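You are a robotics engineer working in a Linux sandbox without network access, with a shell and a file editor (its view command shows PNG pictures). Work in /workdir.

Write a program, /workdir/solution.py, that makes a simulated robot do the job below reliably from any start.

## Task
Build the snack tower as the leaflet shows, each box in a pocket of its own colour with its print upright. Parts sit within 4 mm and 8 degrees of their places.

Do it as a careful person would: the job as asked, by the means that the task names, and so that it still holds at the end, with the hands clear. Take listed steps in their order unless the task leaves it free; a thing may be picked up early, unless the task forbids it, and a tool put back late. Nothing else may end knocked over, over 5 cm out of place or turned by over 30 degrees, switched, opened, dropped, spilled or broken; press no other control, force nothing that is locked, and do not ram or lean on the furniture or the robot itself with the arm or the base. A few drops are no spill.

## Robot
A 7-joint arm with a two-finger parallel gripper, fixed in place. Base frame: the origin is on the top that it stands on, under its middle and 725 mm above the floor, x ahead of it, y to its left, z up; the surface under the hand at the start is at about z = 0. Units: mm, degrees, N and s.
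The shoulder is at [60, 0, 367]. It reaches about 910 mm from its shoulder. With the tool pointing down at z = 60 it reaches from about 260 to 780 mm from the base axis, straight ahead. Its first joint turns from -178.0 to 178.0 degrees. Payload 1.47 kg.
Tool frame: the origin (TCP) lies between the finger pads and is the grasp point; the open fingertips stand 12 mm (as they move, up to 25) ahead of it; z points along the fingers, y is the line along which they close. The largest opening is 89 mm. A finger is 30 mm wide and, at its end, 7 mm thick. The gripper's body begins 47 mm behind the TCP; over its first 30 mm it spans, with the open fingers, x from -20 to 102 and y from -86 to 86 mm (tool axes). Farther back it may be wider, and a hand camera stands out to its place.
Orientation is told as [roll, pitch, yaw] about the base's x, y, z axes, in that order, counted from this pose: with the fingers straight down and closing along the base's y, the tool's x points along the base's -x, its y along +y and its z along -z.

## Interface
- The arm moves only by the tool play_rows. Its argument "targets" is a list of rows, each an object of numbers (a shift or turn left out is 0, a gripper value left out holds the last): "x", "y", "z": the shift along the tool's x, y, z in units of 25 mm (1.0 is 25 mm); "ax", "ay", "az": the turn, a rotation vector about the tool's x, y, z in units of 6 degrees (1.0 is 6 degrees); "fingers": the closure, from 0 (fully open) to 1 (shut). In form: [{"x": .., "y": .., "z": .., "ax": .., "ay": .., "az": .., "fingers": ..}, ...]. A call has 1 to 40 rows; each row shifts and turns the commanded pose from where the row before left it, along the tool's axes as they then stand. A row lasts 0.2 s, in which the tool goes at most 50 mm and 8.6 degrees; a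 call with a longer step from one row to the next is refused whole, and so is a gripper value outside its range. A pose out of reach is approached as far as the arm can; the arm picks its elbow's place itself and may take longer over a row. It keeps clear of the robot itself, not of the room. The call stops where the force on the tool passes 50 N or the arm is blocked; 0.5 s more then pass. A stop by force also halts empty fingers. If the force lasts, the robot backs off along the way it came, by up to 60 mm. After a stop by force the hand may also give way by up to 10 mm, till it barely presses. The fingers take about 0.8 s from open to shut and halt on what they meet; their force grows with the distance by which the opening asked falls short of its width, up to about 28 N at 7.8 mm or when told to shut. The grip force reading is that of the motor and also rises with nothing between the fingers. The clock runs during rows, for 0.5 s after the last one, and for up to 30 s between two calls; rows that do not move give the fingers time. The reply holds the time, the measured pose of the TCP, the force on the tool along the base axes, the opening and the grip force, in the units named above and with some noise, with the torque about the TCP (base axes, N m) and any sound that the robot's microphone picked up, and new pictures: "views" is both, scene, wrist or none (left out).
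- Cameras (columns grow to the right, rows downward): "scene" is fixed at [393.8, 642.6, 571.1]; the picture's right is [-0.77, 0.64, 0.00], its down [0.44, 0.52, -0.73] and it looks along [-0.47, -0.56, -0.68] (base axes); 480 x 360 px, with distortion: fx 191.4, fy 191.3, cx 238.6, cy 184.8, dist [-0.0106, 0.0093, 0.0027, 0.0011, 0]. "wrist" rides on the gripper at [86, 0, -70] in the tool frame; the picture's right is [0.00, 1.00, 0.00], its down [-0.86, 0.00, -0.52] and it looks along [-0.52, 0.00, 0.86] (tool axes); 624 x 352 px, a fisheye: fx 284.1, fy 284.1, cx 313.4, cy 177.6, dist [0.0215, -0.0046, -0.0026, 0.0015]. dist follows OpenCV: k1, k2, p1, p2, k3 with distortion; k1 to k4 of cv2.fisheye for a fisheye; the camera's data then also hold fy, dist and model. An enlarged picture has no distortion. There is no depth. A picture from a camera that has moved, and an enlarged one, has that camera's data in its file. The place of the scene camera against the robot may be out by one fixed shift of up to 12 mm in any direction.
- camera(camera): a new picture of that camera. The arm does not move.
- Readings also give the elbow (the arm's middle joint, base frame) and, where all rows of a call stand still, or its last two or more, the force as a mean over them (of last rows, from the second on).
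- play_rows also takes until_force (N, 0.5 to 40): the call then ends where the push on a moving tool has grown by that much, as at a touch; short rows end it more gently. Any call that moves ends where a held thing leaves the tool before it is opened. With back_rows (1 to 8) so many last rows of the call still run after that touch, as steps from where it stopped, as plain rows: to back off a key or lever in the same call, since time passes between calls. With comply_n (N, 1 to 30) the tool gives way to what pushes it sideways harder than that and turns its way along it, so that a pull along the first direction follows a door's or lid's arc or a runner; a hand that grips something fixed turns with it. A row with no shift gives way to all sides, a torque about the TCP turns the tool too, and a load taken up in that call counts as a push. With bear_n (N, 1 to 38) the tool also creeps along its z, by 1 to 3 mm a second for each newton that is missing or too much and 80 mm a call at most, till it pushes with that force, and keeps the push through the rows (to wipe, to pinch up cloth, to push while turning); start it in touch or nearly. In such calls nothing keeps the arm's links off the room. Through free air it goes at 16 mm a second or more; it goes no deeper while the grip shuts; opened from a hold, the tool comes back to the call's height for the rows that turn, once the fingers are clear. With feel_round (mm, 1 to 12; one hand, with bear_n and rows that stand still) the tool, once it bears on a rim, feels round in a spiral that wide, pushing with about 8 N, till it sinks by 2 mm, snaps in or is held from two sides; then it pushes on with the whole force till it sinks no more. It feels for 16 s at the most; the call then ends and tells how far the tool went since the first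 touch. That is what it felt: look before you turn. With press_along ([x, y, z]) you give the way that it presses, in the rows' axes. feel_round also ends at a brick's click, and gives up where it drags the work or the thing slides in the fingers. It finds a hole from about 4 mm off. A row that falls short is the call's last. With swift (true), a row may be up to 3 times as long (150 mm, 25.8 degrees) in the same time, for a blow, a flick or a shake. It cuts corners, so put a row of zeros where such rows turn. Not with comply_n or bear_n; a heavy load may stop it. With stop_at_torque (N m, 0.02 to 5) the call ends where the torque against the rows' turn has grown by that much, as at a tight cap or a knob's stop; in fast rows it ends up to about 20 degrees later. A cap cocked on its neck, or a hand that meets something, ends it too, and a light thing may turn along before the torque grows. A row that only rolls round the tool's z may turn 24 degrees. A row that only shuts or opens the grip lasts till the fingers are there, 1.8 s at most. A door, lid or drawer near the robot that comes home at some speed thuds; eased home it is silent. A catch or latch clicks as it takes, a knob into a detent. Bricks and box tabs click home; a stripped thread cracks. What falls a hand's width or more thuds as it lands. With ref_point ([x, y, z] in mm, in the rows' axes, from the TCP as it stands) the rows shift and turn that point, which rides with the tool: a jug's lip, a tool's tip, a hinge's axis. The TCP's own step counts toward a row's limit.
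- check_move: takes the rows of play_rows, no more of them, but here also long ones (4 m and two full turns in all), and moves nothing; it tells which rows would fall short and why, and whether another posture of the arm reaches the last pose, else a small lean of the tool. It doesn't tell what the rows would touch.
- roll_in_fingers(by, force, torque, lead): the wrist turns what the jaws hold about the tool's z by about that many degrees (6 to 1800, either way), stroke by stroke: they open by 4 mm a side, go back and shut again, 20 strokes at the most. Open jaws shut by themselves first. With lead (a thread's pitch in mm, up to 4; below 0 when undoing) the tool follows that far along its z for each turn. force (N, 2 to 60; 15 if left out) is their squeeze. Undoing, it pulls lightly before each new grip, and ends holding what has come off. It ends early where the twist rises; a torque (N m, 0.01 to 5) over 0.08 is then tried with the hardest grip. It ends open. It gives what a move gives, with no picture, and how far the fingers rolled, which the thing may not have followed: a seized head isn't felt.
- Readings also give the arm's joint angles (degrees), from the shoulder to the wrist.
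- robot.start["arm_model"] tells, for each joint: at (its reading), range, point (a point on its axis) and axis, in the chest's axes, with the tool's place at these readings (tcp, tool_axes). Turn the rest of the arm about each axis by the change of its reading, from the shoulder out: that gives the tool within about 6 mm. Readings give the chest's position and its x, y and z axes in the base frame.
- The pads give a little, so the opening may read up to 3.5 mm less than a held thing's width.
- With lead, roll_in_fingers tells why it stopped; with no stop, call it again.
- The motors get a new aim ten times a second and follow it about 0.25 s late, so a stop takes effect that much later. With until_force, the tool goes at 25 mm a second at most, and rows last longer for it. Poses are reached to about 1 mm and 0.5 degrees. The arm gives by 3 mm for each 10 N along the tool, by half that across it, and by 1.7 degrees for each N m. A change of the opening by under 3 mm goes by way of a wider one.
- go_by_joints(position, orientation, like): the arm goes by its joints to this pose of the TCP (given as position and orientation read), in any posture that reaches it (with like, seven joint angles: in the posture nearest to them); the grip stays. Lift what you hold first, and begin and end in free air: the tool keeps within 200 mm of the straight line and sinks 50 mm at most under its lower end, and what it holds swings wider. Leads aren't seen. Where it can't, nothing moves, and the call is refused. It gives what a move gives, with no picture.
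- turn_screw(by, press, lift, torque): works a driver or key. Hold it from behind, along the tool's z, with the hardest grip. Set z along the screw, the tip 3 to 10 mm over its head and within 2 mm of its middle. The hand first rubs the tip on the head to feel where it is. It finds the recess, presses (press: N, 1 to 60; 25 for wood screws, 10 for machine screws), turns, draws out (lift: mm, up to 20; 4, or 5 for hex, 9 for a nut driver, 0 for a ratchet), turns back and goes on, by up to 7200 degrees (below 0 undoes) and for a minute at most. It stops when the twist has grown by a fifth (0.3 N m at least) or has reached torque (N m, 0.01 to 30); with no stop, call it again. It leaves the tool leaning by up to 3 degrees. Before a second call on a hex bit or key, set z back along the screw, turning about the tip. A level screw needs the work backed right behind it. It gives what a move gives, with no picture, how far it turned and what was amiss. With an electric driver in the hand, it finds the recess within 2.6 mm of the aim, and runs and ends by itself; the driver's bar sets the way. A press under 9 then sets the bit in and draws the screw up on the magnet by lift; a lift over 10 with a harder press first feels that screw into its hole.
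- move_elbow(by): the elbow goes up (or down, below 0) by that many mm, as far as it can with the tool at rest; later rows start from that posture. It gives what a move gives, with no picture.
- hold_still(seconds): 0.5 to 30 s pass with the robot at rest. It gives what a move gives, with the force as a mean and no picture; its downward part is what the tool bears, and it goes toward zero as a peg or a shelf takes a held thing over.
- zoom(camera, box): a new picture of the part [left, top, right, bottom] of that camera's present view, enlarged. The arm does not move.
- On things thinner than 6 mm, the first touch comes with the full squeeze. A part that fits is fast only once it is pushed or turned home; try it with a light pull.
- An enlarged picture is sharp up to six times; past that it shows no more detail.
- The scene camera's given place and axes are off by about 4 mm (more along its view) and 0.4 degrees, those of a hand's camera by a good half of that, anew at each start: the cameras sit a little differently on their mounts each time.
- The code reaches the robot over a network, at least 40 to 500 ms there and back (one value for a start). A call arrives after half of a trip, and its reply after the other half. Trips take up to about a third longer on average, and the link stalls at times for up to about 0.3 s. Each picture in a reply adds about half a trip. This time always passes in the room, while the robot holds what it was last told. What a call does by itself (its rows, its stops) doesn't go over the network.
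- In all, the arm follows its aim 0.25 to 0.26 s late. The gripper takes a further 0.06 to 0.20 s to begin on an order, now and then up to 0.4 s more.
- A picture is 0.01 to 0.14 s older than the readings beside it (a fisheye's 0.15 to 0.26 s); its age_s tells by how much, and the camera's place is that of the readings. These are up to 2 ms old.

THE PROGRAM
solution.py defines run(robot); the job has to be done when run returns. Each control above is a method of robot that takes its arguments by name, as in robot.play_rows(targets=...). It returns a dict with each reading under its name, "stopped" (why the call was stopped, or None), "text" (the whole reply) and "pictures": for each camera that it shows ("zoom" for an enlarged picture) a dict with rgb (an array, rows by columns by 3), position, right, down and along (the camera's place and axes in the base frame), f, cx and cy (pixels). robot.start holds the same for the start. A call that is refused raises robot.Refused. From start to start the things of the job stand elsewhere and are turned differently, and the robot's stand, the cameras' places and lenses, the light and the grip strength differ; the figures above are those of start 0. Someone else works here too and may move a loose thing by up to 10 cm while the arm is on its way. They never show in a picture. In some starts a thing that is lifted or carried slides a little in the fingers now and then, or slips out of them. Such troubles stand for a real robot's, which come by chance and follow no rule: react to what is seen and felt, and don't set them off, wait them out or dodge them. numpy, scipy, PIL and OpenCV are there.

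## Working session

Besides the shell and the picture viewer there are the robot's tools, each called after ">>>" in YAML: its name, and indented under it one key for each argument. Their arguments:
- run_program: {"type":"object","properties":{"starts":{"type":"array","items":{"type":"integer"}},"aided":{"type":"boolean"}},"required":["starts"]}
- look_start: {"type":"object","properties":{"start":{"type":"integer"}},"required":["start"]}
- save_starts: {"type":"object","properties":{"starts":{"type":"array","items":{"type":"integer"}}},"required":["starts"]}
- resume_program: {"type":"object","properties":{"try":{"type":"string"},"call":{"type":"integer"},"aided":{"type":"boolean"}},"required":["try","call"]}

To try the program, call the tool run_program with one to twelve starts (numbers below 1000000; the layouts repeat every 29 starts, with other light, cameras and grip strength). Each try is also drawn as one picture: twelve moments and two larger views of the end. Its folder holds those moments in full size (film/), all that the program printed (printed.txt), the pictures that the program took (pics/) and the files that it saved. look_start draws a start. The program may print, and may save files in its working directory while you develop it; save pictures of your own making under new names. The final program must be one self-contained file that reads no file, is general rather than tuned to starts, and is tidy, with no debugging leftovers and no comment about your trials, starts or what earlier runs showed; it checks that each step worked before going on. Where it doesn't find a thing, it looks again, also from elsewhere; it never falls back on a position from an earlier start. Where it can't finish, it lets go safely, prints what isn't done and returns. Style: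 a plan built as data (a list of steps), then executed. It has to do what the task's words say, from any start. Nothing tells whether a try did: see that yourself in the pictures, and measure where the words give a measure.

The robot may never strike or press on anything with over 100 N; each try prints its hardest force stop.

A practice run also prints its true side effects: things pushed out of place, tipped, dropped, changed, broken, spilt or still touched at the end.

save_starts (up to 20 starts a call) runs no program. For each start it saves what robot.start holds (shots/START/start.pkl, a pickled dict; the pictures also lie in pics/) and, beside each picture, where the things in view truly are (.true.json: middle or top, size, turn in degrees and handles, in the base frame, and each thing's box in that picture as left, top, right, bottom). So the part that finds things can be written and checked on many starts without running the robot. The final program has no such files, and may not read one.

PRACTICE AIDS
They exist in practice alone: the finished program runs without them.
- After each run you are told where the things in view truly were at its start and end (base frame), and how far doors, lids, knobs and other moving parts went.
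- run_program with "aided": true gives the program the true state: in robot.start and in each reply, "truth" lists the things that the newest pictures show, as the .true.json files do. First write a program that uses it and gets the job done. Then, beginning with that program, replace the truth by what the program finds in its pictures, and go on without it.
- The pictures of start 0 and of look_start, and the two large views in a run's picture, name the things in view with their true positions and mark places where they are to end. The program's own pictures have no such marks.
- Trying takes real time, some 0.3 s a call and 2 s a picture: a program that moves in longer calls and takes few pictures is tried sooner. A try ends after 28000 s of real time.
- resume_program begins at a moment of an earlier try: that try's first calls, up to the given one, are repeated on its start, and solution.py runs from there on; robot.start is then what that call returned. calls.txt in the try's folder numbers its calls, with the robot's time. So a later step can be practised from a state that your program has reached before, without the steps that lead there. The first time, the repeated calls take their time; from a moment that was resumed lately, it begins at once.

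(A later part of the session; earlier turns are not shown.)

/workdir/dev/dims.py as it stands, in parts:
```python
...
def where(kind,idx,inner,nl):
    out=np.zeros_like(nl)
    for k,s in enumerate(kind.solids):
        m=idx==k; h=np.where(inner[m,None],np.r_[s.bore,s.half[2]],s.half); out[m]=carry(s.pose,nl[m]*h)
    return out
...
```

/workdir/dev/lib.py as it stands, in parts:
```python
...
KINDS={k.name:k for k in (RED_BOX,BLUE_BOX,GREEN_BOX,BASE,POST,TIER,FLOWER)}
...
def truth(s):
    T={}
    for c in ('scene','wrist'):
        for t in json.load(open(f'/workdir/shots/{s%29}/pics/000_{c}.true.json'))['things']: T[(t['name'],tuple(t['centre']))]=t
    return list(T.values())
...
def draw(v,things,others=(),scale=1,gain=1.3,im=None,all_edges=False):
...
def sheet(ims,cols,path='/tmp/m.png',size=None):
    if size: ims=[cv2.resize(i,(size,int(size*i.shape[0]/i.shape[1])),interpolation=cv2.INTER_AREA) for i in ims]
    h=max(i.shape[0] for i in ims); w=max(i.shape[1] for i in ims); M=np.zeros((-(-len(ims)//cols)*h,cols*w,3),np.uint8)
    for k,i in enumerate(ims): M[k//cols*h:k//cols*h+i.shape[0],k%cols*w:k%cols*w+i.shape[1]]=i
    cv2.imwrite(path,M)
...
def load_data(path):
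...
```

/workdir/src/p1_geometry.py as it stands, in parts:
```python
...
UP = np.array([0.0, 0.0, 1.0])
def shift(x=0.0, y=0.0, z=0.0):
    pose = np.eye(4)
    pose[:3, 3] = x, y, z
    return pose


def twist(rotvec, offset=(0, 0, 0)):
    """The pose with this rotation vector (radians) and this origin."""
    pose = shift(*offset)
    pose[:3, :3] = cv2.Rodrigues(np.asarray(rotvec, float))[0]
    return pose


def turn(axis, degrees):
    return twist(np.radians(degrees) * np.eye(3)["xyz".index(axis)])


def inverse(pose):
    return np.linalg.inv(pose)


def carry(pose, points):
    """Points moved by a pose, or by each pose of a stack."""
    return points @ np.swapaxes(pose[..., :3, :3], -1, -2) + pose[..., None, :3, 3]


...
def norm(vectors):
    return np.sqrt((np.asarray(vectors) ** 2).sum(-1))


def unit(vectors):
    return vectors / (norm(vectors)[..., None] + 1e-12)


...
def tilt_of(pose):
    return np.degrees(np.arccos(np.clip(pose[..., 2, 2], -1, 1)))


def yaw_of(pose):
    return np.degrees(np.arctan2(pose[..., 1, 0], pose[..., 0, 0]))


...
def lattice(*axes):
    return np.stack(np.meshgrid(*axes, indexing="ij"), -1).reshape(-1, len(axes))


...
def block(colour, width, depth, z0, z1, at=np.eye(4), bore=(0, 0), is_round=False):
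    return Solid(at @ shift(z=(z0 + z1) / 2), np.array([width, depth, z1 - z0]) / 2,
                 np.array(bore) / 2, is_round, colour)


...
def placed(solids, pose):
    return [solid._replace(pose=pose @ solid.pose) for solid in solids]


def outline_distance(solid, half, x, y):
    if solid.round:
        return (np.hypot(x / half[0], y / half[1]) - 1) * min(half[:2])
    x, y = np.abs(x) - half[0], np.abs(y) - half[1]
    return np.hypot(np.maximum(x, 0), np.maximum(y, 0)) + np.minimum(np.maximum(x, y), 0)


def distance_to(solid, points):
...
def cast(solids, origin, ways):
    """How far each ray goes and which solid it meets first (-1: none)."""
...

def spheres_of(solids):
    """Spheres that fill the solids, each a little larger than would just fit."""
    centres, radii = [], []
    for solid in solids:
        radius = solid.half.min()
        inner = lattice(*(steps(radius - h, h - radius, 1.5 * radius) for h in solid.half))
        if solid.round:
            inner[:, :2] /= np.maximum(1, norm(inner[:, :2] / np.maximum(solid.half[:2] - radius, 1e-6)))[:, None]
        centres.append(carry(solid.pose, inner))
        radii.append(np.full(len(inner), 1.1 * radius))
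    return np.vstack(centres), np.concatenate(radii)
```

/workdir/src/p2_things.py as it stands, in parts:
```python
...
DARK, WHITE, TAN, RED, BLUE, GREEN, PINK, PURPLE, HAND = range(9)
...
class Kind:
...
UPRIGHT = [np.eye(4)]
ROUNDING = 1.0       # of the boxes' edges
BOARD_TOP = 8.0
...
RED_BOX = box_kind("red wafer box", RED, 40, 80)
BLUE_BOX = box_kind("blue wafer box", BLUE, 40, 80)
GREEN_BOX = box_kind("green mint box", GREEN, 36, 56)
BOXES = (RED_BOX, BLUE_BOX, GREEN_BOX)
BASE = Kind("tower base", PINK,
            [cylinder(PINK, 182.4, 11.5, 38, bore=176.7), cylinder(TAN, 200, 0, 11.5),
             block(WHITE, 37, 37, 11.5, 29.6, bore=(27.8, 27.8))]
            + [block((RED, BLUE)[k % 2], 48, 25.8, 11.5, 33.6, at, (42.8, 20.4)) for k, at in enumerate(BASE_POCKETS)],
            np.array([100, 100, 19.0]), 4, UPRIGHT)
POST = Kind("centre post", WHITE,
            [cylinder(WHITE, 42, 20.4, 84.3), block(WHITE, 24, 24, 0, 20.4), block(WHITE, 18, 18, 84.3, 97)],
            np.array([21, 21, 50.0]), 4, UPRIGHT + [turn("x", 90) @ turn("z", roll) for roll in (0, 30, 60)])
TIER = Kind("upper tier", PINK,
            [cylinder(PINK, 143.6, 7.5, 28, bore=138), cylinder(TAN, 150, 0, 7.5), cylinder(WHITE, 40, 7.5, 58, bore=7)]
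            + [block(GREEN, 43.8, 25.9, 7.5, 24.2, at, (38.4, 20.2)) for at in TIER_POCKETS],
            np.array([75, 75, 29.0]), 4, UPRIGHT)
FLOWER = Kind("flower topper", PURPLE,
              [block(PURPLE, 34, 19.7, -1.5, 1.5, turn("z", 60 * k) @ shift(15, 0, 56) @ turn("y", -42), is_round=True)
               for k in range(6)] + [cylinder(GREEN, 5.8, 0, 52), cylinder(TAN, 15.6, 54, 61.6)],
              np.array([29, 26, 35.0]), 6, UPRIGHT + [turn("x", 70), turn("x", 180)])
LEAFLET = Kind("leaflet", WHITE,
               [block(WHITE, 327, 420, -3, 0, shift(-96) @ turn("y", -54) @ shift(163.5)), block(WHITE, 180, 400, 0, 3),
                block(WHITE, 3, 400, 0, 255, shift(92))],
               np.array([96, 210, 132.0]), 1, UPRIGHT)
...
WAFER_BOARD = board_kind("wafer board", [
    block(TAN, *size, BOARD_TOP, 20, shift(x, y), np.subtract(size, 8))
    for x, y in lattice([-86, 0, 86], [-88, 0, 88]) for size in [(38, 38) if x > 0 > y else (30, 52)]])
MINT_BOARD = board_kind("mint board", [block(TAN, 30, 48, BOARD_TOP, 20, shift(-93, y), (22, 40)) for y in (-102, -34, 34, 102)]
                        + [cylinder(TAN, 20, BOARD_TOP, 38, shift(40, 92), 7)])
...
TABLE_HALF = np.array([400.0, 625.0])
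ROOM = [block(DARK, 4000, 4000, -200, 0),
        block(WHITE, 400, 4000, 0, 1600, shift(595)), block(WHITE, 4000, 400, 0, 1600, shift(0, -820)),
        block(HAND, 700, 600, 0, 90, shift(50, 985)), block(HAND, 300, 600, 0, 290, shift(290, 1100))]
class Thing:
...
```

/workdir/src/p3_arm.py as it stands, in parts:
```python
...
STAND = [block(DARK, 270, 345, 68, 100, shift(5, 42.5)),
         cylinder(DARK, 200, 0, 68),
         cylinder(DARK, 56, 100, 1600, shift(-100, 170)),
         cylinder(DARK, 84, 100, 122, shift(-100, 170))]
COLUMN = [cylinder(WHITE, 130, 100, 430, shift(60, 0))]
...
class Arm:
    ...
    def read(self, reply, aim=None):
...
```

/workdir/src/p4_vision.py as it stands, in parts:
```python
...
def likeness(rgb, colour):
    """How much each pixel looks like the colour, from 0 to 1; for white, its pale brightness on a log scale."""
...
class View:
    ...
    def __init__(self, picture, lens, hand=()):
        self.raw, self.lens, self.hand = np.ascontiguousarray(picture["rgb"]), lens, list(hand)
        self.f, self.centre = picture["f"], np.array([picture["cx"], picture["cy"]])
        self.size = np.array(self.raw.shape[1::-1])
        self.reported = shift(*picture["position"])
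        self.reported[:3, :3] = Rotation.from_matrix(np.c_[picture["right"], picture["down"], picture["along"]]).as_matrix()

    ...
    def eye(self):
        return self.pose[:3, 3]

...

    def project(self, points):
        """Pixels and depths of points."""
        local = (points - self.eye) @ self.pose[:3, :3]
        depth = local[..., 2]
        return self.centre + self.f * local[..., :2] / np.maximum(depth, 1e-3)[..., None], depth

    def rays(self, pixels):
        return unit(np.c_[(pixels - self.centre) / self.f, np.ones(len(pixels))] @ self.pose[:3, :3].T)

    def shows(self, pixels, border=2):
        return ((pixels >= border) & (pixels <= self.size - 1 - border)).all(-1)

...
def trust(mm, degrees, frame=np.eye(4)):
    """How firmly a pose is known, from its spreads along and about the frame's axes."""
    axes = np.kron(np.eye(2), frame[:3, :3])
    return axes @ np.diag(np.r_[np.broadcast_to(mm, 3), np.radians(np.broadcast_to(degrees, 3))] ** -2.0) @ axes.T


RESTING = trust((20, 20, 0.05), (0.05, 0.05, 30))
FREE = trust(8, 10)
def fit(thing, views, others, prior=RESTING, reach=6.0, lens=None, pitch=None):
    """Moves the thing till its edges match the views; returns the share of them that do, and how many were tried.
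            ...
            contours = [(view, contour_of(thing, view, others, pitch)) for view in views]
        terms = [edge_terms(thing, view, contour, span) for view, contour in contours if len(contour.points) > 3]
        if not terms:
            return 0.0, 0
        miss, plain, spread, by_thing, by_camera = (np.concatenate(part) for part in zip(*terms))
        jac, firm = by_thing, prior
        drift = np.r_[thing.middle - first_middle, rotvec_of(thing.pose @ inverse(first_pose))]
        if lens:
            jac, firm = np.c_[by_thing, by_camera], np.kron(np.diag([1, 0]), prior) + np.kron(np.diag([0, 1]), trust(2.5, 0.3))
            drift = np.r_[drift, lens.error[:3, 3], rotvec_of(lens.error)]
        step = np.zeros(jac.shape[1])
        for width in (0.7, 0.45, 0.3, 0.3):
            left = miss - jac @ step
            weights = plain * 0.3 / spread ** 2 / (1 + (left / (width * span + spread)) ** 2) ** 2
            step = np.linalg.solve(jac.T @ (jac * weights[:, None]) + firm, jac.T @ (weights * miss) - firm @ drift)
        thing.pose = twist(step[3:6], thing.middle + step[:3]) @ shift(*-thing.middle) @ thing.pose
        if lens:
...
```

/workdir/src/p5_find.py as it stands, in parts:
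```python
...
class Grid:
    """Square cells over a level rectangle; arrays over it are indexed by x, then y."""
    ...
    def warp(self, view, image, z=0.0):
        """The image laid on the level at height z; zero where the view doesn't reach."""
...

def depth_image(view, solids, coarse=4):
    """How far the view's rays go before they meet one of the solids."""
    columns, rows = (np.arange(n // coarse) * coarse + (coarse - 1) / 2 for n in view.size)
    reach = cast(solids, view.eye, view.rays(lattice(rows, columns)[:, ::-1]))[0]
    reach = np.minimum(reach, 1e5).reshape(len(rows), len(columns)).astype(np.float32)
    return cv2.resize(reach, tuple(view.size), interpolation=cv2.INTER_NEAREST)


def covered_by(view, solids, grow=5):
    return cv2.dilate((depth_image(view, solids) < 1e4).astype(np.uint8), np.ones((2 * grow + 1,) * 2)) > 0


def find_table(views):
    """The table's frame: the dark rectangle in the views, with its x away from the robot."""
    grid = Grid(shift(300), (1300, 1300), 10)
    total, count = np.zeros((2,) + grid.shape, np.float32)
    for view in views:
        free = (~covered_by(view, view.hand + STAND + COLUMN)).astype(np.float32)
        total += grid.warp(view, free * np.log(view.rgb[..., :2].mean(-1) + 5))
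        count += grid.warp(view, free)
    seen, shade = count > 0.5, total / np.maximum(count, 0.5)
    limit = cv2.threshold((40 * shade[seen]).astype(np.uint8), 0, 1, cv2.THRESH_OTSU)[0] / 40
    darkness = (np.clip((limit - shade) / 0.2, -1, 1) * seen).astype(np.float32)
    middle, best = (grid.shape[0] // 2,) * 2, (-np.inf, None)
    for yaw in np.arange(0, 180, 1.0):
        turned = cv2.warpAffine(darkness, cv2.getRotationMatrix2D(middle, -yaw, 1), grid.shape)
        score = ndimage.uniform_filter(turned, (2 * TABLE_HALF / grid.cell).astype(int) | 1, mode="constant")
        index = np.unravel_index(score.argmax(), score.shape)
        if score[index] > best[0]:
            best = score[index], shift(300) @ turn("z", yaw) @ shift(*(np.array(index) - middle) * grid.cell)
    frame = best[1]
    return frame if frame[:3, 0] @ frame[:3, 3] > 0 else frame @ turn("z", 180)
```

```bash
cd /workdir; sed -i 's/^ROUNDING = 1.0 /ROUNDING = 1.4 /' src/p2_things.py
python3 - <<'E'
s=open('src/p1_geometry.py').read()
s=s.replace('''def spheres_of(solids):''','''def skin_of(solid, pitch):
    """Patches that cover a solid: their middles, and their normals scaled by their areas."""
    def middles(half):
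        count = int(np.ceil(2 * half / pitch))
        return ((np.arange(count) + 0.5) / count * 2 - 1) * half

    points, faces, top = [], [], solid.half[2]
    for half, outward in [(solid.half[:2], 1)] + [(solid.bore, -1)] * bool(solid.bore[0]):
        if solid.round:
            angle = np.linspace(0, 2 * np.pi, max(6, int(np.pi * half.sum() / pitch)), endpoint=False)
            corners = half * np.c_[np.cos(angle), np.sin(angle)]
        else:
            ends = half * np.array([(1, 1), (-1, 1), (-1, -1), (1, -1)])
            corners = np.vstack([np.linspace(a, b, int(np.ceil(norm(b - a) / pitch)), endpoint=False)
                                 for a, b in zip(ends, np.roll(ends, -1, 0))])
        sides, zero = np.roll(corners, -1, 0) - corners, np.zeros(len(corners))
        levels = middles(top)
        for z in levels:
            points.append(np.c_[corners + sides / 2, zero + z])
            faces.append(np.c_[sides[:, 1], -sides[:, 0], zero] * outward * 2 * top / len(levels))
    if solid.bore[0]:
        lid = (corners + sides / 2) * (1 + solid.half[:2] / solid.bore) / 2
    else:
        lid = lattice(middles(solid.half[0]), middles(solid.half[1]))
        lid = lid[outline_distance(solid, solid.half, *lid.T) < 0]
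    area = (np.pi if solid.round else 4) * (solid.half[:2].prod() - solid.bore.prod())
    for side in (-1, 1):
        points.append(np.c_[lid, np.full(len(lid), side * top)])
        faces.append(np.tile(side * area / len(lid) * UP, (len(lid), 1)))
    return carry(solid.pose, np.vstack(points)), np.vstack(faces) @ solid.pose[:3, :3].T


def lowest(solids):
    """The height of the solids' lowest point."""
    def drop(solid):
        reach = np.abs(solid.pose[2, :3]) * solid.half
        return reach[2] + (norm(reach[:2]) if solid.round else reach[:2].sum())
    return min(solid.pose[2, 3] - drop(solid) for solid in solids)


def spheres_of(solids):''')
open('src/p1_geometry.py','w').write(s)

s=open('src/p5_find.py').read()
a=s.index("def depth_image"); b=s.index("def find_table")
s=s[:a]+'''def backdrop(view, solids, coarse=4):
    """Per pixel, how far the view's rays go before they meet the hand, the robot or a solid, and its colour."""
    solids = solids + view.hand + [solid._replace(colour=HAND) for solid in STAND + COLUMN]
    columns, rows = (np.arange(n // coarse) * coarse + (coarse - 1) / 2 for n in view.size)
    reach, index = cast(solids, view.eye, view.rays(lattice(rows, columns)[:, ::-1]))
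    colours = np.array([solid.colour for solid in solids] + [HAND], np.uint8)[index]
    return (cv2.resize(image.reshape(len(rows), -1), tuple(view.size), interpolation=cv2.INTER_NEAREST)
            for image in (np.minimum(reach, 1e5).astype(np.float32), colours))


def grown(mask, pixels):
    return cv2.dilate(mask.astype(np.uint8), np.ones((2 * pixels + 1,) * 2)) > 0


'''+s[b:]
s=s.replace("free = (~covered_by(view, view.hand + STAND + COLUMN)).astype(np.float32)","free = (~grown(next(backdrop(view, [])) < 1e4, 5)).astype(np.float32)")
s+='''def paleness(view, plain, size):
    """How much each pixel looks whiter than the plain ground round it, for a thing of this size in pixels."""
    rgb = view.rgb
    shade = 40 * np.log(rgb.min(-1) + 6)
    usual = np.median(shade[plain]) if plain.any() else 255
    ground = np.where(plain, shade, usual)[::8, ::8].clip(0, 255).astype(np.uint8)
    ground = cv2.resize(cv2.medianBlur(ground, int(np.clip(size / 3, 5, 151)) | 1), tuple(view.size))
    grey = (rgb.min(-1) + 6) / (rgb.max(-1) + 6)
    return np.clip((shade - ground - 10) / 8 + 0.5, 0, 1) * np.clip((grey - 0.68) / 0.1 + 0.5, 0, 1)


def votes_for(view, colour, behind, size):
    """Per pixel, from -1 to 1, whether something of this colour shows that the known things don't account for."""
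    if colour == WHITE:
        explained = grown((behind != DARK) & (behind != TAN), 3)
        like = paleness(view, ~explained, size)
    else:
        explained = grown((behind == colour) | (behind == HAND) | (behind == WHITE), 3)
        like = view.likeness(colour)
    return np.minimum(2 * like - 1, ~explained).astype(np.float32)


class Search:
    """Looks for one kind of thing by the colours in some views, among solids that are known."""

    def __init__(self, kind, views, known):
        self.kind, self.views, self.known = kind, views, known
        telling = [solid for solid in kind.solids if solid.colour == kind.colour or solid.colour not in (TAN, WHITE)]
        self.palette = sorted({solid.colour for solid in telling})
        self.size = kind.half.max()
        skins = [skin_of(solid, max(7, self.size / 6)) for solid in telling]
        self.points, self.faces = (np.vstack(part).astype(np.float32) for part in zip(*skins))
        self.colours = np.concatenate([np.full(len(points), self.palette.index(solid.colour))
                                       for solid, (points, _) in zip(telling, skins)])
        self.depths, self.votes = [], []
        for view in views:
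            depth, behind = backdrop(view, known)
            size = 2 * self.size * view.f / max(view.eye[2], 150)
            self.depths.append(cv2.erode(depth, np.ones((5, 5))))
            self.votes.append(np.array([votes_for(view, colour, behind, size) for colour in self.palette]))

    def score(self, poses):
        """For each pose, the area (mm2) that the views agree with less what they don't, and all the area seen."""
        agreed, seen = np.zeros((2, len(poses)))
        for view, depth, votes in zip(self.views, self.depths, self.votes):
            pixel, ahead = view.project(poses[0, :3, 3])
            if ahead < 0 or not view.shows(pixel, -3 * self.size * view.f / ahead):
                continue
            local = (inverse(view.pose) @ poses).astype(np.float32)
            points = carry(local, self.points)
            far = norm(points)
            area = np.maximum(-(points * (self.faces @ local[:, :3, :3].transpose(0, 2, 1))).sum(-1), 0) / far
            pixels = view.centre + 0.5 + view.f * points[..., :2] / np.maximum(points[..., 2:], 1)
            columns, rows = np.moveaxis(np.clip(pixels, 0, view.size - 1).astype(int), -1, 0)
            area *= view.shows(pixels, 0) & (far < depth[rows, columns] + 10)
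            agreed += (area * votes[self.colours, rows, columns]).sum(1)
            seen += area.sum(1)
        return agreed, seen

    def volume(self, grid, heights):
        """The views' mean vote for each colour, height and cell."""
        total, count = np.zeros((len(self.palette), len(heights)) + grid.shape, np.float32), np.zeros((len(heights),) + grid.shape)
        flat = grid.points(lattice(*map(np.arange, grid.shape)))[:, :2].reshape(grid.shape + (2,))
        for view, depth, votes in zip(self.views, self.depths, self.votes):
            aside = norm(flat - view.eye[:2])
            for level, z in enumerate(heights):
                open_to_view = grid.warp(view, depth, z) > np.hypot(aside, view.eye[2] - z) - 14
                count[level] += open_to_view
                for colour, image in enumerate(votes):
                    total[colour, level] += grid.warp(view, image, z) * open_to_view
        return (total / (count + 0.7)).astype(np.float32)

    def guesses(self, frame, half, heights, count):
        """For each of the most likely places within the rectangle, the best pose there for each way of resting."""
        grid = Grid(frame, half, max(4, self.size / 16))
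        pitch = 2 * grid.cell
        levels = np.arange(0, min(2 * self.kind.half[2], 110) + max(heights) + pitch, pitch) + pitch / 2
        volume, span = self.volume(grid, levels), int(1.5 * self.size / grid.cell) + 2
        maps, poses = [], []
        for rest, height in product(self.kind.rests, heights):
            period = 360 / self.kind.fold if rest is self.kind.rests[0] else 360
            turned = [shift(z=height) @ turn("z", yaw) @ resting(self.kind, rest) for yaw in np.arange(0, period, 10)]
            scores = np.zeros((len(turned),) + grid.shape, np.float32)
            for pose, score in zip(turned, scores):
                points = carry(pose, self.points)
                cells = np.round(points[:, :2] / grid.cell).astype(int) + span
                kernel = np.zeros((len(self.palette), len(levels) + 1, 2 * span + 1, 2 * span + 1), np.float32)
                np.add.at(kernel, (self.colours, np.minimum(points[:, 2] // pitch, len(levels)).astype(int), *cells.T), norm(self.faces))
                for index in np.argwhere(kernel[:, :-1].any((2, 3))):
                    score += cv2.filter2D(volume[tuple(index)], -1, kernel[tuple(index)], borderType=cv2.BORDER_CONSTANT)
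            maps.append(scores.max(0))
            poses.append((np.array(turned), scores.argmax(0)))
        maps, cells = np.array(maps), lattice(*map(np.arange, grid.shape)).reshape(grid.shape + (2,))
        for _ in range(count):
            peak = np.unravel_index(maps.max(0).argmax(), grid.shape)
            near = norm(cells - peak) * grid.cell < 0.7 * self.size
            found = []
            for score, (turned, best) in zip(maps, poses):
                cell = np.unravel_index(np.where(near, score, -np.inf).argmax(), grid.shape)
                found.append(grid.frame @ shift(*np.array(cell) * grid.cell) @ turned[best[cell]])
            yield found
            maps[:, near] = -np.inf

    def climb(self, pose, spreads):
        """A pose near this one that scores best; spreads are along (mm) and about (degrees) the room's axes."""
        random, centre = np.random.default_rng(0), shift(z=self.kind.half[2])
        middle = pose @ centre
        spreads = np.r_[spreads[:3], np.radians(spreads[3:])]
        for shrink in 0.75 ** np.arange(7):
            moves = random.normal(0, shrink, (80, 6)) * spreads
            poses = np.tile(middle, (len(moves), 1, 1))
            poses[:, :3, :3] = Rotation.from_rotvec(moves[:, 3:]).as_matrix() @ middle[:3, :3]
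            poses[:, :3, 3] += moves[:, :3]
            move = moves[np.argsort(-self.score(poses @ inverse(centre))[0])[:8]].mean(0)
            middle = twist(move[3:], middle[:3, 3] + move[:3]) @ shift(*-middle[:3, 3]) @ middle
        return middle @ inverse(centre)

    def judge(self, pose, prior):
        """Fits the edges from this pose on and tells how well the result suits the views."""
        thing = Thing(self.kind, pose)
        share, _ = fit(thing, self.views, self.known, prior, reach=max(5, self.size / 14))
        agreed, seen = self.score(thing.pose[None])
        return Sighting(thing, share, agreed[0], agreed[0] / (seen[0] + 1))


# share: of the edges that match; area and purity: what the colours say, in all and per area seen.
Sighting = namedtuple("Sighting", "thing share area purity")


def resting(kind, rest):
    """The thing's pose when it lies in this way on z = 0, with its middle over the origin."""
    pose = rest @ shift(z=-kind.half[2])
    return shift(z=-lowest(placed(kind.solids, pose))) @ pose


'''
open('src/p5_find.py','w').write(s)

s=open('src/p4_vision.py').read()
s=s.replace('''    def project(self, points):''','''    def likeness(self, colour):
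        """The whole picture's likeness to a colour; print that the colour surrounds counts as that colour."""
        if colour not in self.likenesses:
            like = likeness(self.rgb, colour)
            holes = ndimage.binary_fill_holes(like > 0.5) & (self.raw.min(-1) > 0.6 * self.raw.max(-1))
            self.likenesses[colour] = np.maximum(like, holes * (colour in (RED, BLUE, GREEN))).astype(np.float16)
        return self.likenesses[colour]

    def project(self, points):''').replace("        self.reported = shift(*picture","        self.likenesses = {}\n        self.reported = shift(*picture")
s=s.replace("trust(2.5, 0.3))","trust((2.2, 2.2, 5), 0.3))")
open('src/p4_vision.py','w').write(s)
E
cat > src/p6_world.py <<'E'
# ---------------------------------------------------------------- what is where

FIXTURES = (LEAFLET, WAFER_BOARD, MINT_BOARD)
STOCK = {LEAFLET: 1, BASE: 1, TIER: 1, WAFER_BOARD: 1, MINT_BOARD: 1,
         RED_BOX: 4, BLUE_BOX: 4, GREEN_BOX: 4, FLOWER: 1, POST: 1}


def busyness(thing, views):
    """How much more the views vary at a board's fittings than they do all over it."""
    fittings = [carry(thing.pose, skin_of(solid, 8)[0]) for solid in thing.kind.solids[1:]]
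    groups = [carry(thing.pose, skin_of(thing.kind.solids[0], 12)[0])] + fittings
    samples = [[] for _ in groups]
    for view in views:
        shade = ndimage.gaussian_gradient_magnitude(np.log(view.rgb[..., 0] + 6), 1)
        plain = ~grown(view.likeness(TAN) < 0.3, 2)
        for points, found in zip(groups, samples):
            pixels, depth = view.project(points)
            columns, rows = pixels[view.shows(pixels) & (depth > 0)].astype(int).T
            found += list(shade[rows, columns][plain[rows, columns]])
    usual = np.percentile(samples[0] or [1], 30)
    return sum(min(np.median(found) / usual, 8) - 4 for found in samples[1:] if len(found) > 20)


class World:
    """The table and the things that are known to be on it."""

    def __init__(self, table):
        self.table, self.things = table, []

    def all_of(self, kind):
        return [thing for thing in self.things if thing.kind is kind]

    def missing(self):
        return [kind for kind, count in STOCK.items() if len(self.all_of(kind)) < count]

    def solids(self, *without):
        return [solid for thing in self.things if thing not in without for solid in thing.solids]

    def scenery(self, *without):
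        """What a picture shows besides these things."""
        return self.solids(*without) + [block(DARK, *2 * TABLE_HALF - 16, -30, 0, self.table)]

    def obstacles(self, *without):
        return self.solids(*without) + placed(ROOM, self.table)

    def ground(self, point):
        """The height of the table, or of a board on it, under a point."""
        boards = self.all_of(WAFER_BOARD) + self.all_of(MINT_BOARD)
        on_board = any(distance_to(board.solids[0], np.r_[point[:2], BOARD_TOP / 2]) < 0 for board in boards)
        return BOARD_TOP * on_board

    def laid_down(self, thing):
        """The nearest pose in which the thing would lie still on the ground."""
        ups = [turn("z", yaw)[:3, :3] @ rest[2, :3] for rest in thing.kind.rests for yaw in np.arange(0, 360, 360 / thing.kind.fold)]
        up = thing.pose[2, :3]
        if thing.kind in BOXES:
            ups.append(-UP)
        if thing.kind is POST:
            ups.append(unit(up * (1, 1, 0)))
        axis = thing.pose[:3, :3] @ max(ups, key=lambda candidate: candidate @ up)
        level = twist(unit(np.cross(axis, UP)) * np.arccos(min(axis[2], 1)))
        pose = shift(*thing.middle) @ level @ shift(*-thing.middle) @ thing.pose
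        ground = 0 if thing.kind in FIXTURES else self.ground(thing.middle)
        return shift(z=ground - lowest(placed(thing.kind.solids, pose))) @ pose

    def best_sighting(self, search, guesses):
        """Of the poses that the guesses lead to, the one that suits the views best; lying still is preferred."""
        kind, step = search.kind, max(5, search.size / 12)
        flat, free = (step, step, 0, 0, 0, 10), (step, step, step, 10, 10, 10)
        poses = np.array([search.climb(self.laid_down(Thing(kind, pose)), flat) for pose in guesses])
        order = np.argsort(-search.score(poses)[0])
        resting_ones = [search.judge(self.laid_down(Thing(kind, poses[k])), RESTING) for k in order[:3]]
        loose = [] if kind in FIXTURES + (BASE,) else [search.climb(guesses[k], free) for k in order[:2]]
        leaning = [search.judge(search.climb(pose, np.multiply(free, 0.5)), FREE) for pose in loose]
        leaning += [search.judge(sighting.thing.pose, FREE) for sighting in resting_ones[:len(loose)]]
        most = max(1, *(sighting.area for sighting in resting_ones + leaning))
        merits = ([s.share + s.area / most for s in resting_ones] + [s.share + s.area / most - 0.08 for s in leaning])
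        return (resting_ones + leaning)[np.argmax(merits)]

    def discover(self, kind, views, frame=None, half=TABLE_HALF, heights=(4,)):
        """Looks for one more thing of this kind within a rectangle, and notes it if it is there."""
        search = Search(kind, views, self.scenery())
        least_area = 0.4 * norm(search.faces).sum() / 4
        for guesses in search.guesses(self.table if frame is None else frame, half, heights, 3):
            sighting = self.best_sighting(search, guesses)
            self.last = sighting
            if sighting.share > 0.3 and sighting.purity > 0.25 and sighting.area > least_area:
                thing = sighting.thing
                if kind in (WAFER_BOARD, MINT_BOARD):
                    ways = [Thing(board, thing.pose @ turn("z", yaw)) for board in (WAFER_BOARD, MINT_BOARD)
                            if not self.all_of(board) for yaw in (0, 90, 180, 270)]
                    thing = max(ways, key=lambda way: busyness(way, views))
                    fit(thing, views, self.scenery(), reach=8)
                self.things.append(thing)
                return thing
        return None

    def discover_all(self, views, **where):
        for kind in STOCK:
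            while kind in self.missing() and self.discover(kind, views, **where):
                pass


E
git mv src/p6_eyes.py src/p7_eyes.py 2>/dev/null || mv src/p6_eyes.py src/p7_eyes.py
cat >> dev/lib.py <<'E'
def compare(things,T,verbose=False):
    """errors of found things against truth list"""
    out=[]
    for t in T:
        if t['name'] not in KINDS: continue
        c=np.array(t['centre']); same=[th for th in things if th.kind.name==t['name']]
        if not same: out.append(f"MISSING {t['name']} {c}"); continue
        th=min(same,key=lambda th:norm(th.middle-c)); d=norm(th.middle-c); tl=float(tilt_of(th.pose)); tl=min(tl,180-tl) if th.kind in BOXES else tl
        per=360/th.kind.fold; dy=(yaw_of(th.pose)-t['yaw']+per/2)%per-per/2 if t['tilt']<10 else 0
        if verbose or d>4 or abs(tl-t['tilt'])>4 or abs(dy)>6: out.append(f"{t['name']} {c} d={th.middle-c} tilt {tl:.0f}/{t['tilt']} dyaw {dy:.1f}")
    return out
E
cat > dev/det.py <<'E'
exec(open('/workdir/dev/lib.py').read())
import re
for path in sys.argv[1:]:
    s=int(re.search(r'start(\d+)',path).group(1)); D=load_data(path+'/data.pkl'); views=D['first']+D['survey']; W=World(D['table']); t0=time.time(); log=[]
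    for kind in STOCK:
        while kind in W.missing():
            t1=time.time(); th=W.discover(kind,views); l=W.last
            log.append(f"{(th or l.thing).kind.name[:5]}{'' if th else ' FAIL'} s{l.share:.2f} p{l.purity:.2f} a{l.area/1000:.0f} t{time.time()-t1:.1f}")
            if not th: break
    print(s,' | '.join(log)); print('  ',[(th.kind.name[:5],(inverse(W.table)@th.pose)[:2,3].round(),round(yaw_of(inverse(W.table)@th.pose))) for th in W.things if th.kind in FIXTURES],round(time.time()-t0))
    for c in compare(W.things,truth(s)): print('   ',c)
    sheet([draw(v,W.things) for v in D['survey'][:6]],3,f'/tmp/det{s}.png')
E
export OMP_NUM_THREADS=1 OPENBLAS_NUM_THREADS=1; python3 dev/det.py runs/008_start0 > /tmp/o1 2>&1 & python3 dev/det.py runs/008_start12 runs/008_start20 > /tmp/o2 2>&1; wait; cat /tmp/o1 /tmp/o2
```

```text
0 leafl FAIL s0.18 p0.24 a127 t2.2 | tower s0.72 p0.38 a33 t2.2 | upper FAIL s0.01 p0.00 a0 t4.1 | wafer s0.76 p0.68 a272 t2.0 | mint  s0.76 p0.48 a196 t1.1 | red w s0.71 p0.79 a7 t2.8 | red w s0.92 p0.76 a7 t2.8 | red w s0.71 p0.46 a5 t2.8 | red w s0.78 p0.34 a3 t2.6 | blue  s0.89 p0.94 a7 t2.4 | blue  s0.81 p0.76 a7 t2.6 | blue  s0.93 p0.89 a8 t2.4 | blue  FAIL s0.00 p0.00 a0 t4.7 | green s0.87 p0.66 a4 t2.3 | green s0.78 p0.54 a3 t2.1 | green s0.75 p0.45 a5 t2.2 | green s0.70 p0.34 a3 t2.3 | flowe s0.76 p0.47 a6 t4.4 | centr FAIL s0.15 p0.82 a19 t7.7
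   [('wafer', array([-29., 330.]), 1), ('mint ', array([  20., -281.]), -5)] 56
    MISSING centre post [577.  66.  50.]
    blue wafer box [209. 144.  48.] d=[244.73  67.33  -8.  ] tilt 0/0 dyaw -46.5
    MISSING upper tier [ 372. -530.   37.]
12 leafl s0.35 p0.59 a289 t1.3 | tower FAIL s0.00 p0.00 a0 t3.3 | upper FAIL s0.01 p0.00 a0 t4.4 | wafer s0.48 p0.73 a251 t1.9 | mint  s0.36 p0.68 a262 t1.1 | red w s0.89 p0.93 a11 t2.8 | red w s0.93 p0.95 a14 t2.5 | red w s0.88 p0.79 a6 t2.5 | red w s0.78 p0.45 a2 t2.7 | blue  s0.78 p0.77 a5 t2.5 | blue  FAIL s0.00 p0.00 a0 t4.5 | green s0.50 p0.44 a1 t2.4 | green s0.55 p0.31 a3 t2.2 | green FAIL s0.00 p0.00 a0 t3.9 | flowe s0.54 p0.38 a7 t4.6 | centr s0.61 p0.65 a13 t4.4
   [('leafl', array([289.,  11.]), -180), ('wafer', array([ -2., 342.]), 0), ('mint ', array([   9., -313.]), 2)] 47
    MISSING tower base [259. 182.  19.]
    centre post [393. 325.  50.] d=[ 0.01 -3.3  -5.37] tilt 0/0 dyaw -1.9
    red wafer box [221. 623.  48.] d=[ 0.71 -2.07 -6.97] tilt 1/0 dyaw 2.2
    blue wafer box [261. 325.  40.] d=[-104.96  348.03   -7.59] tilt 0/0 dyaw -28.1
    red wafer box [490. 630.   9.] d=[ 1.82 -2.64 -8.59] tilt 89/90 dyaw 0.0
    blue wafer box [352. 454.  48.] d=[-195.96  219.03  -15.59] tilt 0/0 dyaw 80.9
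    red wafer box [457. 399.  40.] d=[ 0.67 -5.04 -0.  ] tilt 0/0 dyaw -0.8
    blue wafer box [254. 539.  48.] d=[-97.96 134.03 -15.59] tilt 0/0 dyaw -56.1
    red wafer box [485. 432.   9.] d=[ 0.45 -3.93 -5.39] tilt 90/90 dyaw 0.0
    blue wafer box [155. 676.  40.] d=[ 1.04 -2.97 -7.59] tilt 0/0 dyaw 5.9
    green mint box [423.  35.  28.] d=[-0.08 -4.31  0.  ] tilt 0/0 dyaw 6.1
    green mint box [ 271. -103.   36.] d=[151.92 133.69  -8.  ] tilt 0/0 dyaw -39.9
    green mint box [ 145. -194.    9.] d=[  -1.7  -101.95   -6.22] tilt 88/90 dyaw 0.0
    green mint box [ 143. -297.    9.] d=[ 0.3   1.05 -6.22] tilt 88/90 dyaw 0.0
    MISSING upper tier [ 440. -206.   37.]
20 leafl s0.33 p0.48 a226 t1.2 | tower FAIL s0.00 p-1.00 a-0 t3.1 | upper FAIL s0.01 p0.00 a0 t4.3 | mint  s0.84 p0.69 a318 t1.8 | wafer s0.67 p0.74 a267 t1.2 | red w s0.77 p0.75 a9 t2.7 | red w s0.83 p0.89 a7 t2.6 | red w s0.78 p0.58 a4 t2.7 | red w s0.66 p0.48 a4 t2.8 | blue  s0.66 p0.61 a7 t2.8 | blue  s0.67 p0.40 a5 t2.7 | blue  s0.75 p0.37 a3 t2.5 | blue  FAIL s0.00 p0.00 a0 t4.9 | green s0.81 p0.74 a4 t2.2 | green s0.82 p0.50 a3 t2.4 | green s0.69 p0.31 a4 t2.6 | green s0.80 p0.53 a2 t2.5 | flowe s0.77 p0.40 a4 t5.0 | centr s0.73 p0.59 a14 t7.2
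   [('leafl', array([290.,  22.]), -180), ('mint ', array([  -1., -278.]), -1), ('wafer', array([-34., 324.]), 3)] 57
    MISSING tower base [434.  72.  19.]
    blue wafer box [255. 195.  48.] d=[-69.7  -64.13   0.01] tilt 0/0 dyaw 68.2
    MISSING upper tier [ 617. -125.   37.]
```

```bash
cd /workdir; python3 - <<'E'
s=open('src/p5_find.py').read()
s=s.replace("total[colour, level] += grid.warp(view, image, z) * open_to_view","laid = grid.warp(view, image, z) * open_to_view\n                    total[colour, level] += np.maximum(laid, 0.15 * laid)")
s=s.replace('''"""The views' mean vote for each colour, height and cell."""''','''"""The views' mean vote for each colour, height and cell; votes against count for little."""''')
s=s.replace('''            turned = [shift(z=height) @ turn("z", yaw) @ resting(self.kind, rest) for yaw in np.arange(0, period, 10)]''','''            yaws = np.arange(-30, 31, 10) if self.kind is LEAFLET else np.arange(0, period, 10)
            turned = [shift(z=height) @ turn("z", yaw) @ resting(self.kind, rest) for yaw in yaws]''')
open('src/p5_find.py','w').write(s)
E
cat > /tmp/a.py <<'E'
exec(open('/workdir/dev/lib.py').read())
print([t for s in range(29) for t in truth(s) if 'leaf' in t['name']])
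L=pickle.load(open('/tmp/lens.pkl','rb')); ims=[]
for s,e in zip((0,12,20),L):
    D=load_data(f'runs/008_start{s}/data.pkl'); D['lens'].error=e; views=D['first']+D['survey']; W=World(D['table'])
    th=W.discover(LEAFLET,views); print(W.last[1:]); th=W.last.thing; p=inverse(W.table)@th.pose; print(p[:3,3],yaw_of(p))
    ims+=[draw(D['survey'][k],[th],all_edges=True) for k in (1,2,4)]
sheet(ims,3,size=520)
E
python3 /tmp/a.py
```

```text
[{'name': 'snack tower leaflet', 'centre': [567.0, 270.0, 133.0], 'size': [420.0, 193.0, 265.0], 'yaw': -43.0, 'tilt': 0, 'foot_top_z': [0.0, 265.0], 'box': [197, 58, 581, 359]}]
(0.305689850444838, np.float64(249398.38427734375), np.float64(0.33522713061909826))
[282.65  20.05   1.77] 2.3698356221346737
(0.33699113119964336, np.float64(284460.2639770508), np.float64(0.3317563227960648))
[293.97  16.66   1.77] 0.3300664047874538
(0.3296935828968723, np.float64(235568.732421875), np.float64(0.287721172105844))
[291.24  21.84   1.77] 0.037994049632436244
```

View /tmp/m.png

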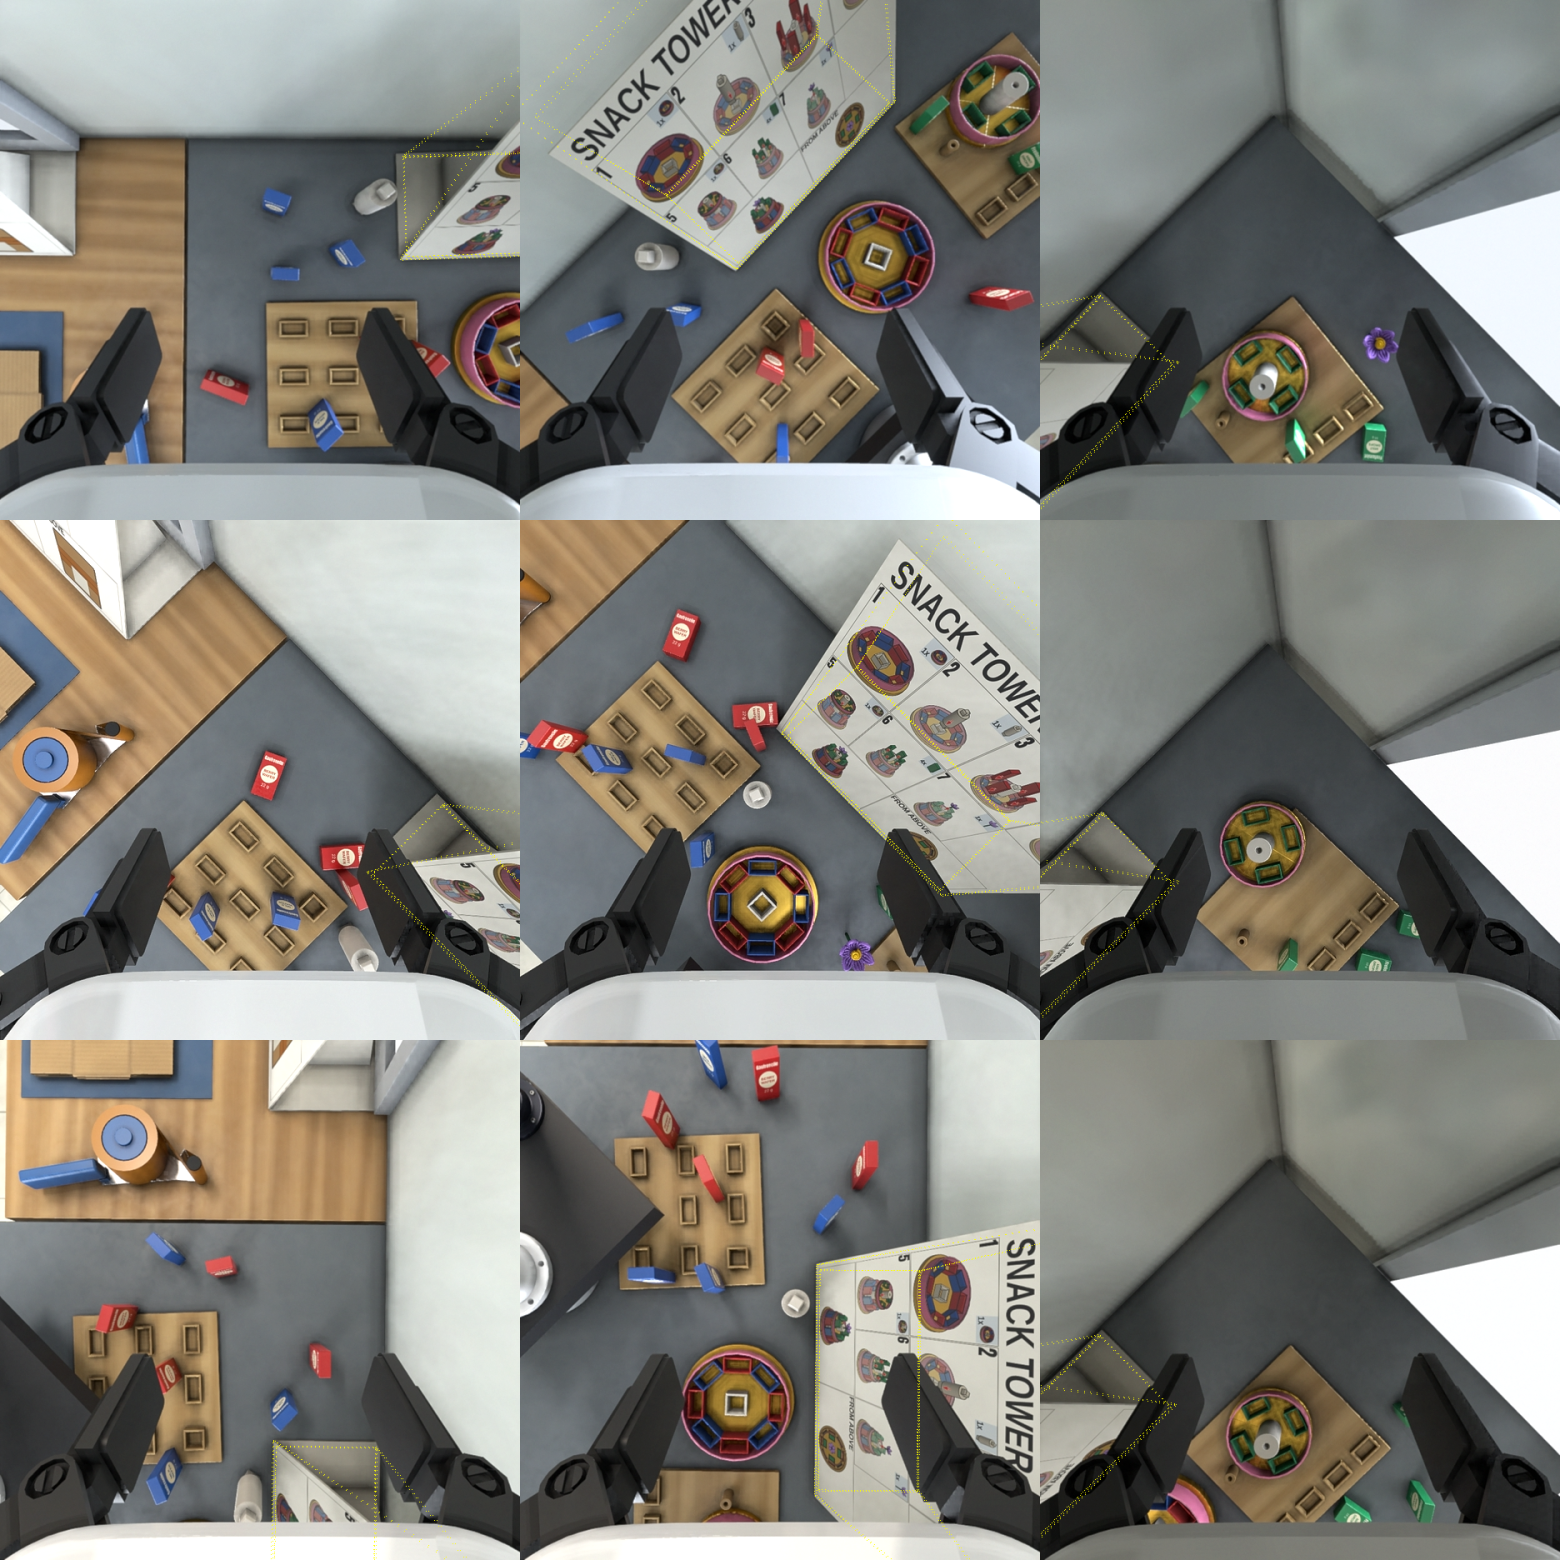

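```bash
cd /workdir; cat > /tmp/a.py <<'E'
exec(open('/workdir/dev/lib.py').read())
L=pickle.load(open('/tmp/lens.pkl','rb')); ims=[]; Ds=[]
for s,e in zip((0,12,20),L):
    D=load_data(f'runs/008_start{s}/data.pkl'); D['lens'].error=e; Ds.append(D)
def mk(a,ln=297,fl=190): return Kind('l',WHITE,[block(WHITE,ln,420,-3,0,shift(-96,0,2)@turn('y',-a)@shift(ln/2)),block(WHITE,fl,420,0,3,shift(-94+fl/2))],LEAFLET.half,1,UPRIGHT)
for a in (58,60,62,64,66):
    r=[]
    for D in Ds:
        th=Thing(mk(a),D['table']@shift(290,20)); sh=[fit(th,D['first']+D['survey'],[],reach=k)[0] for k in (14,5)][-1]; p=inverse(D['table'])@th.pose; r+=[sh,p[0,3],p[1,3],yaw_of(p)]
        if a==62 and D is not Ds[2]: ims+=[draw(D['survey'][k],[th],all_edges=True) for k in (1,2)]
    print(a,np.array(r))
for D,k,i in ((Ds[0],WAFER_BOARD,16),(Ds[0],MINT_BOARD,23),(Ds[1],WAFER_BOARD,-2),(Ds[1],MINT_BOARD,-3)):
    W=World(D['table']); views=D['first']+D['survey']; W.discover(WAFER_BOARD,views); W.discover(MINT_BOARD,views)
    th=W.all_of(k)[0]
    if i>0: ims.append(draw(D['close'][i],[th],all_edges=True))
    else:
        v=D['survey'][-i]; u=v.project(th.middle)[0].astype(int); im=draw(v,[th],all_edges=True,scale=2); x,y=np.clip(2*u-312,0,624); ims.append(im[y:y+624,x:x+624])
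sheet(ims,4,size=480)
E
python3 /tmp/a.py
```

```text
58 [  0.43 282.21  22.5    2.65   0.43 295.15  28.36  -0.05   0.56 291.24  22.84   0.13]
60 [  0.58 282.25  22.27   2.46   0.54 293.31  29.76   0.17   0.57 291.22  22.76   0.09]
62 [  0.62 282.72  22.91   2.49   0.64 293.9   28.85   0.19   0.6  291.29  22.79   0.12]
64 [  0.55 282.85  23.28   2.49   0.56 294.64  27.96   0.01   0.56 291.44  22.94   0.05]
66 [  0.54 282.74  23.56   2.46   0.5  294.34  27.71   0.27   0.53 291.38  23.01   0.07]
```

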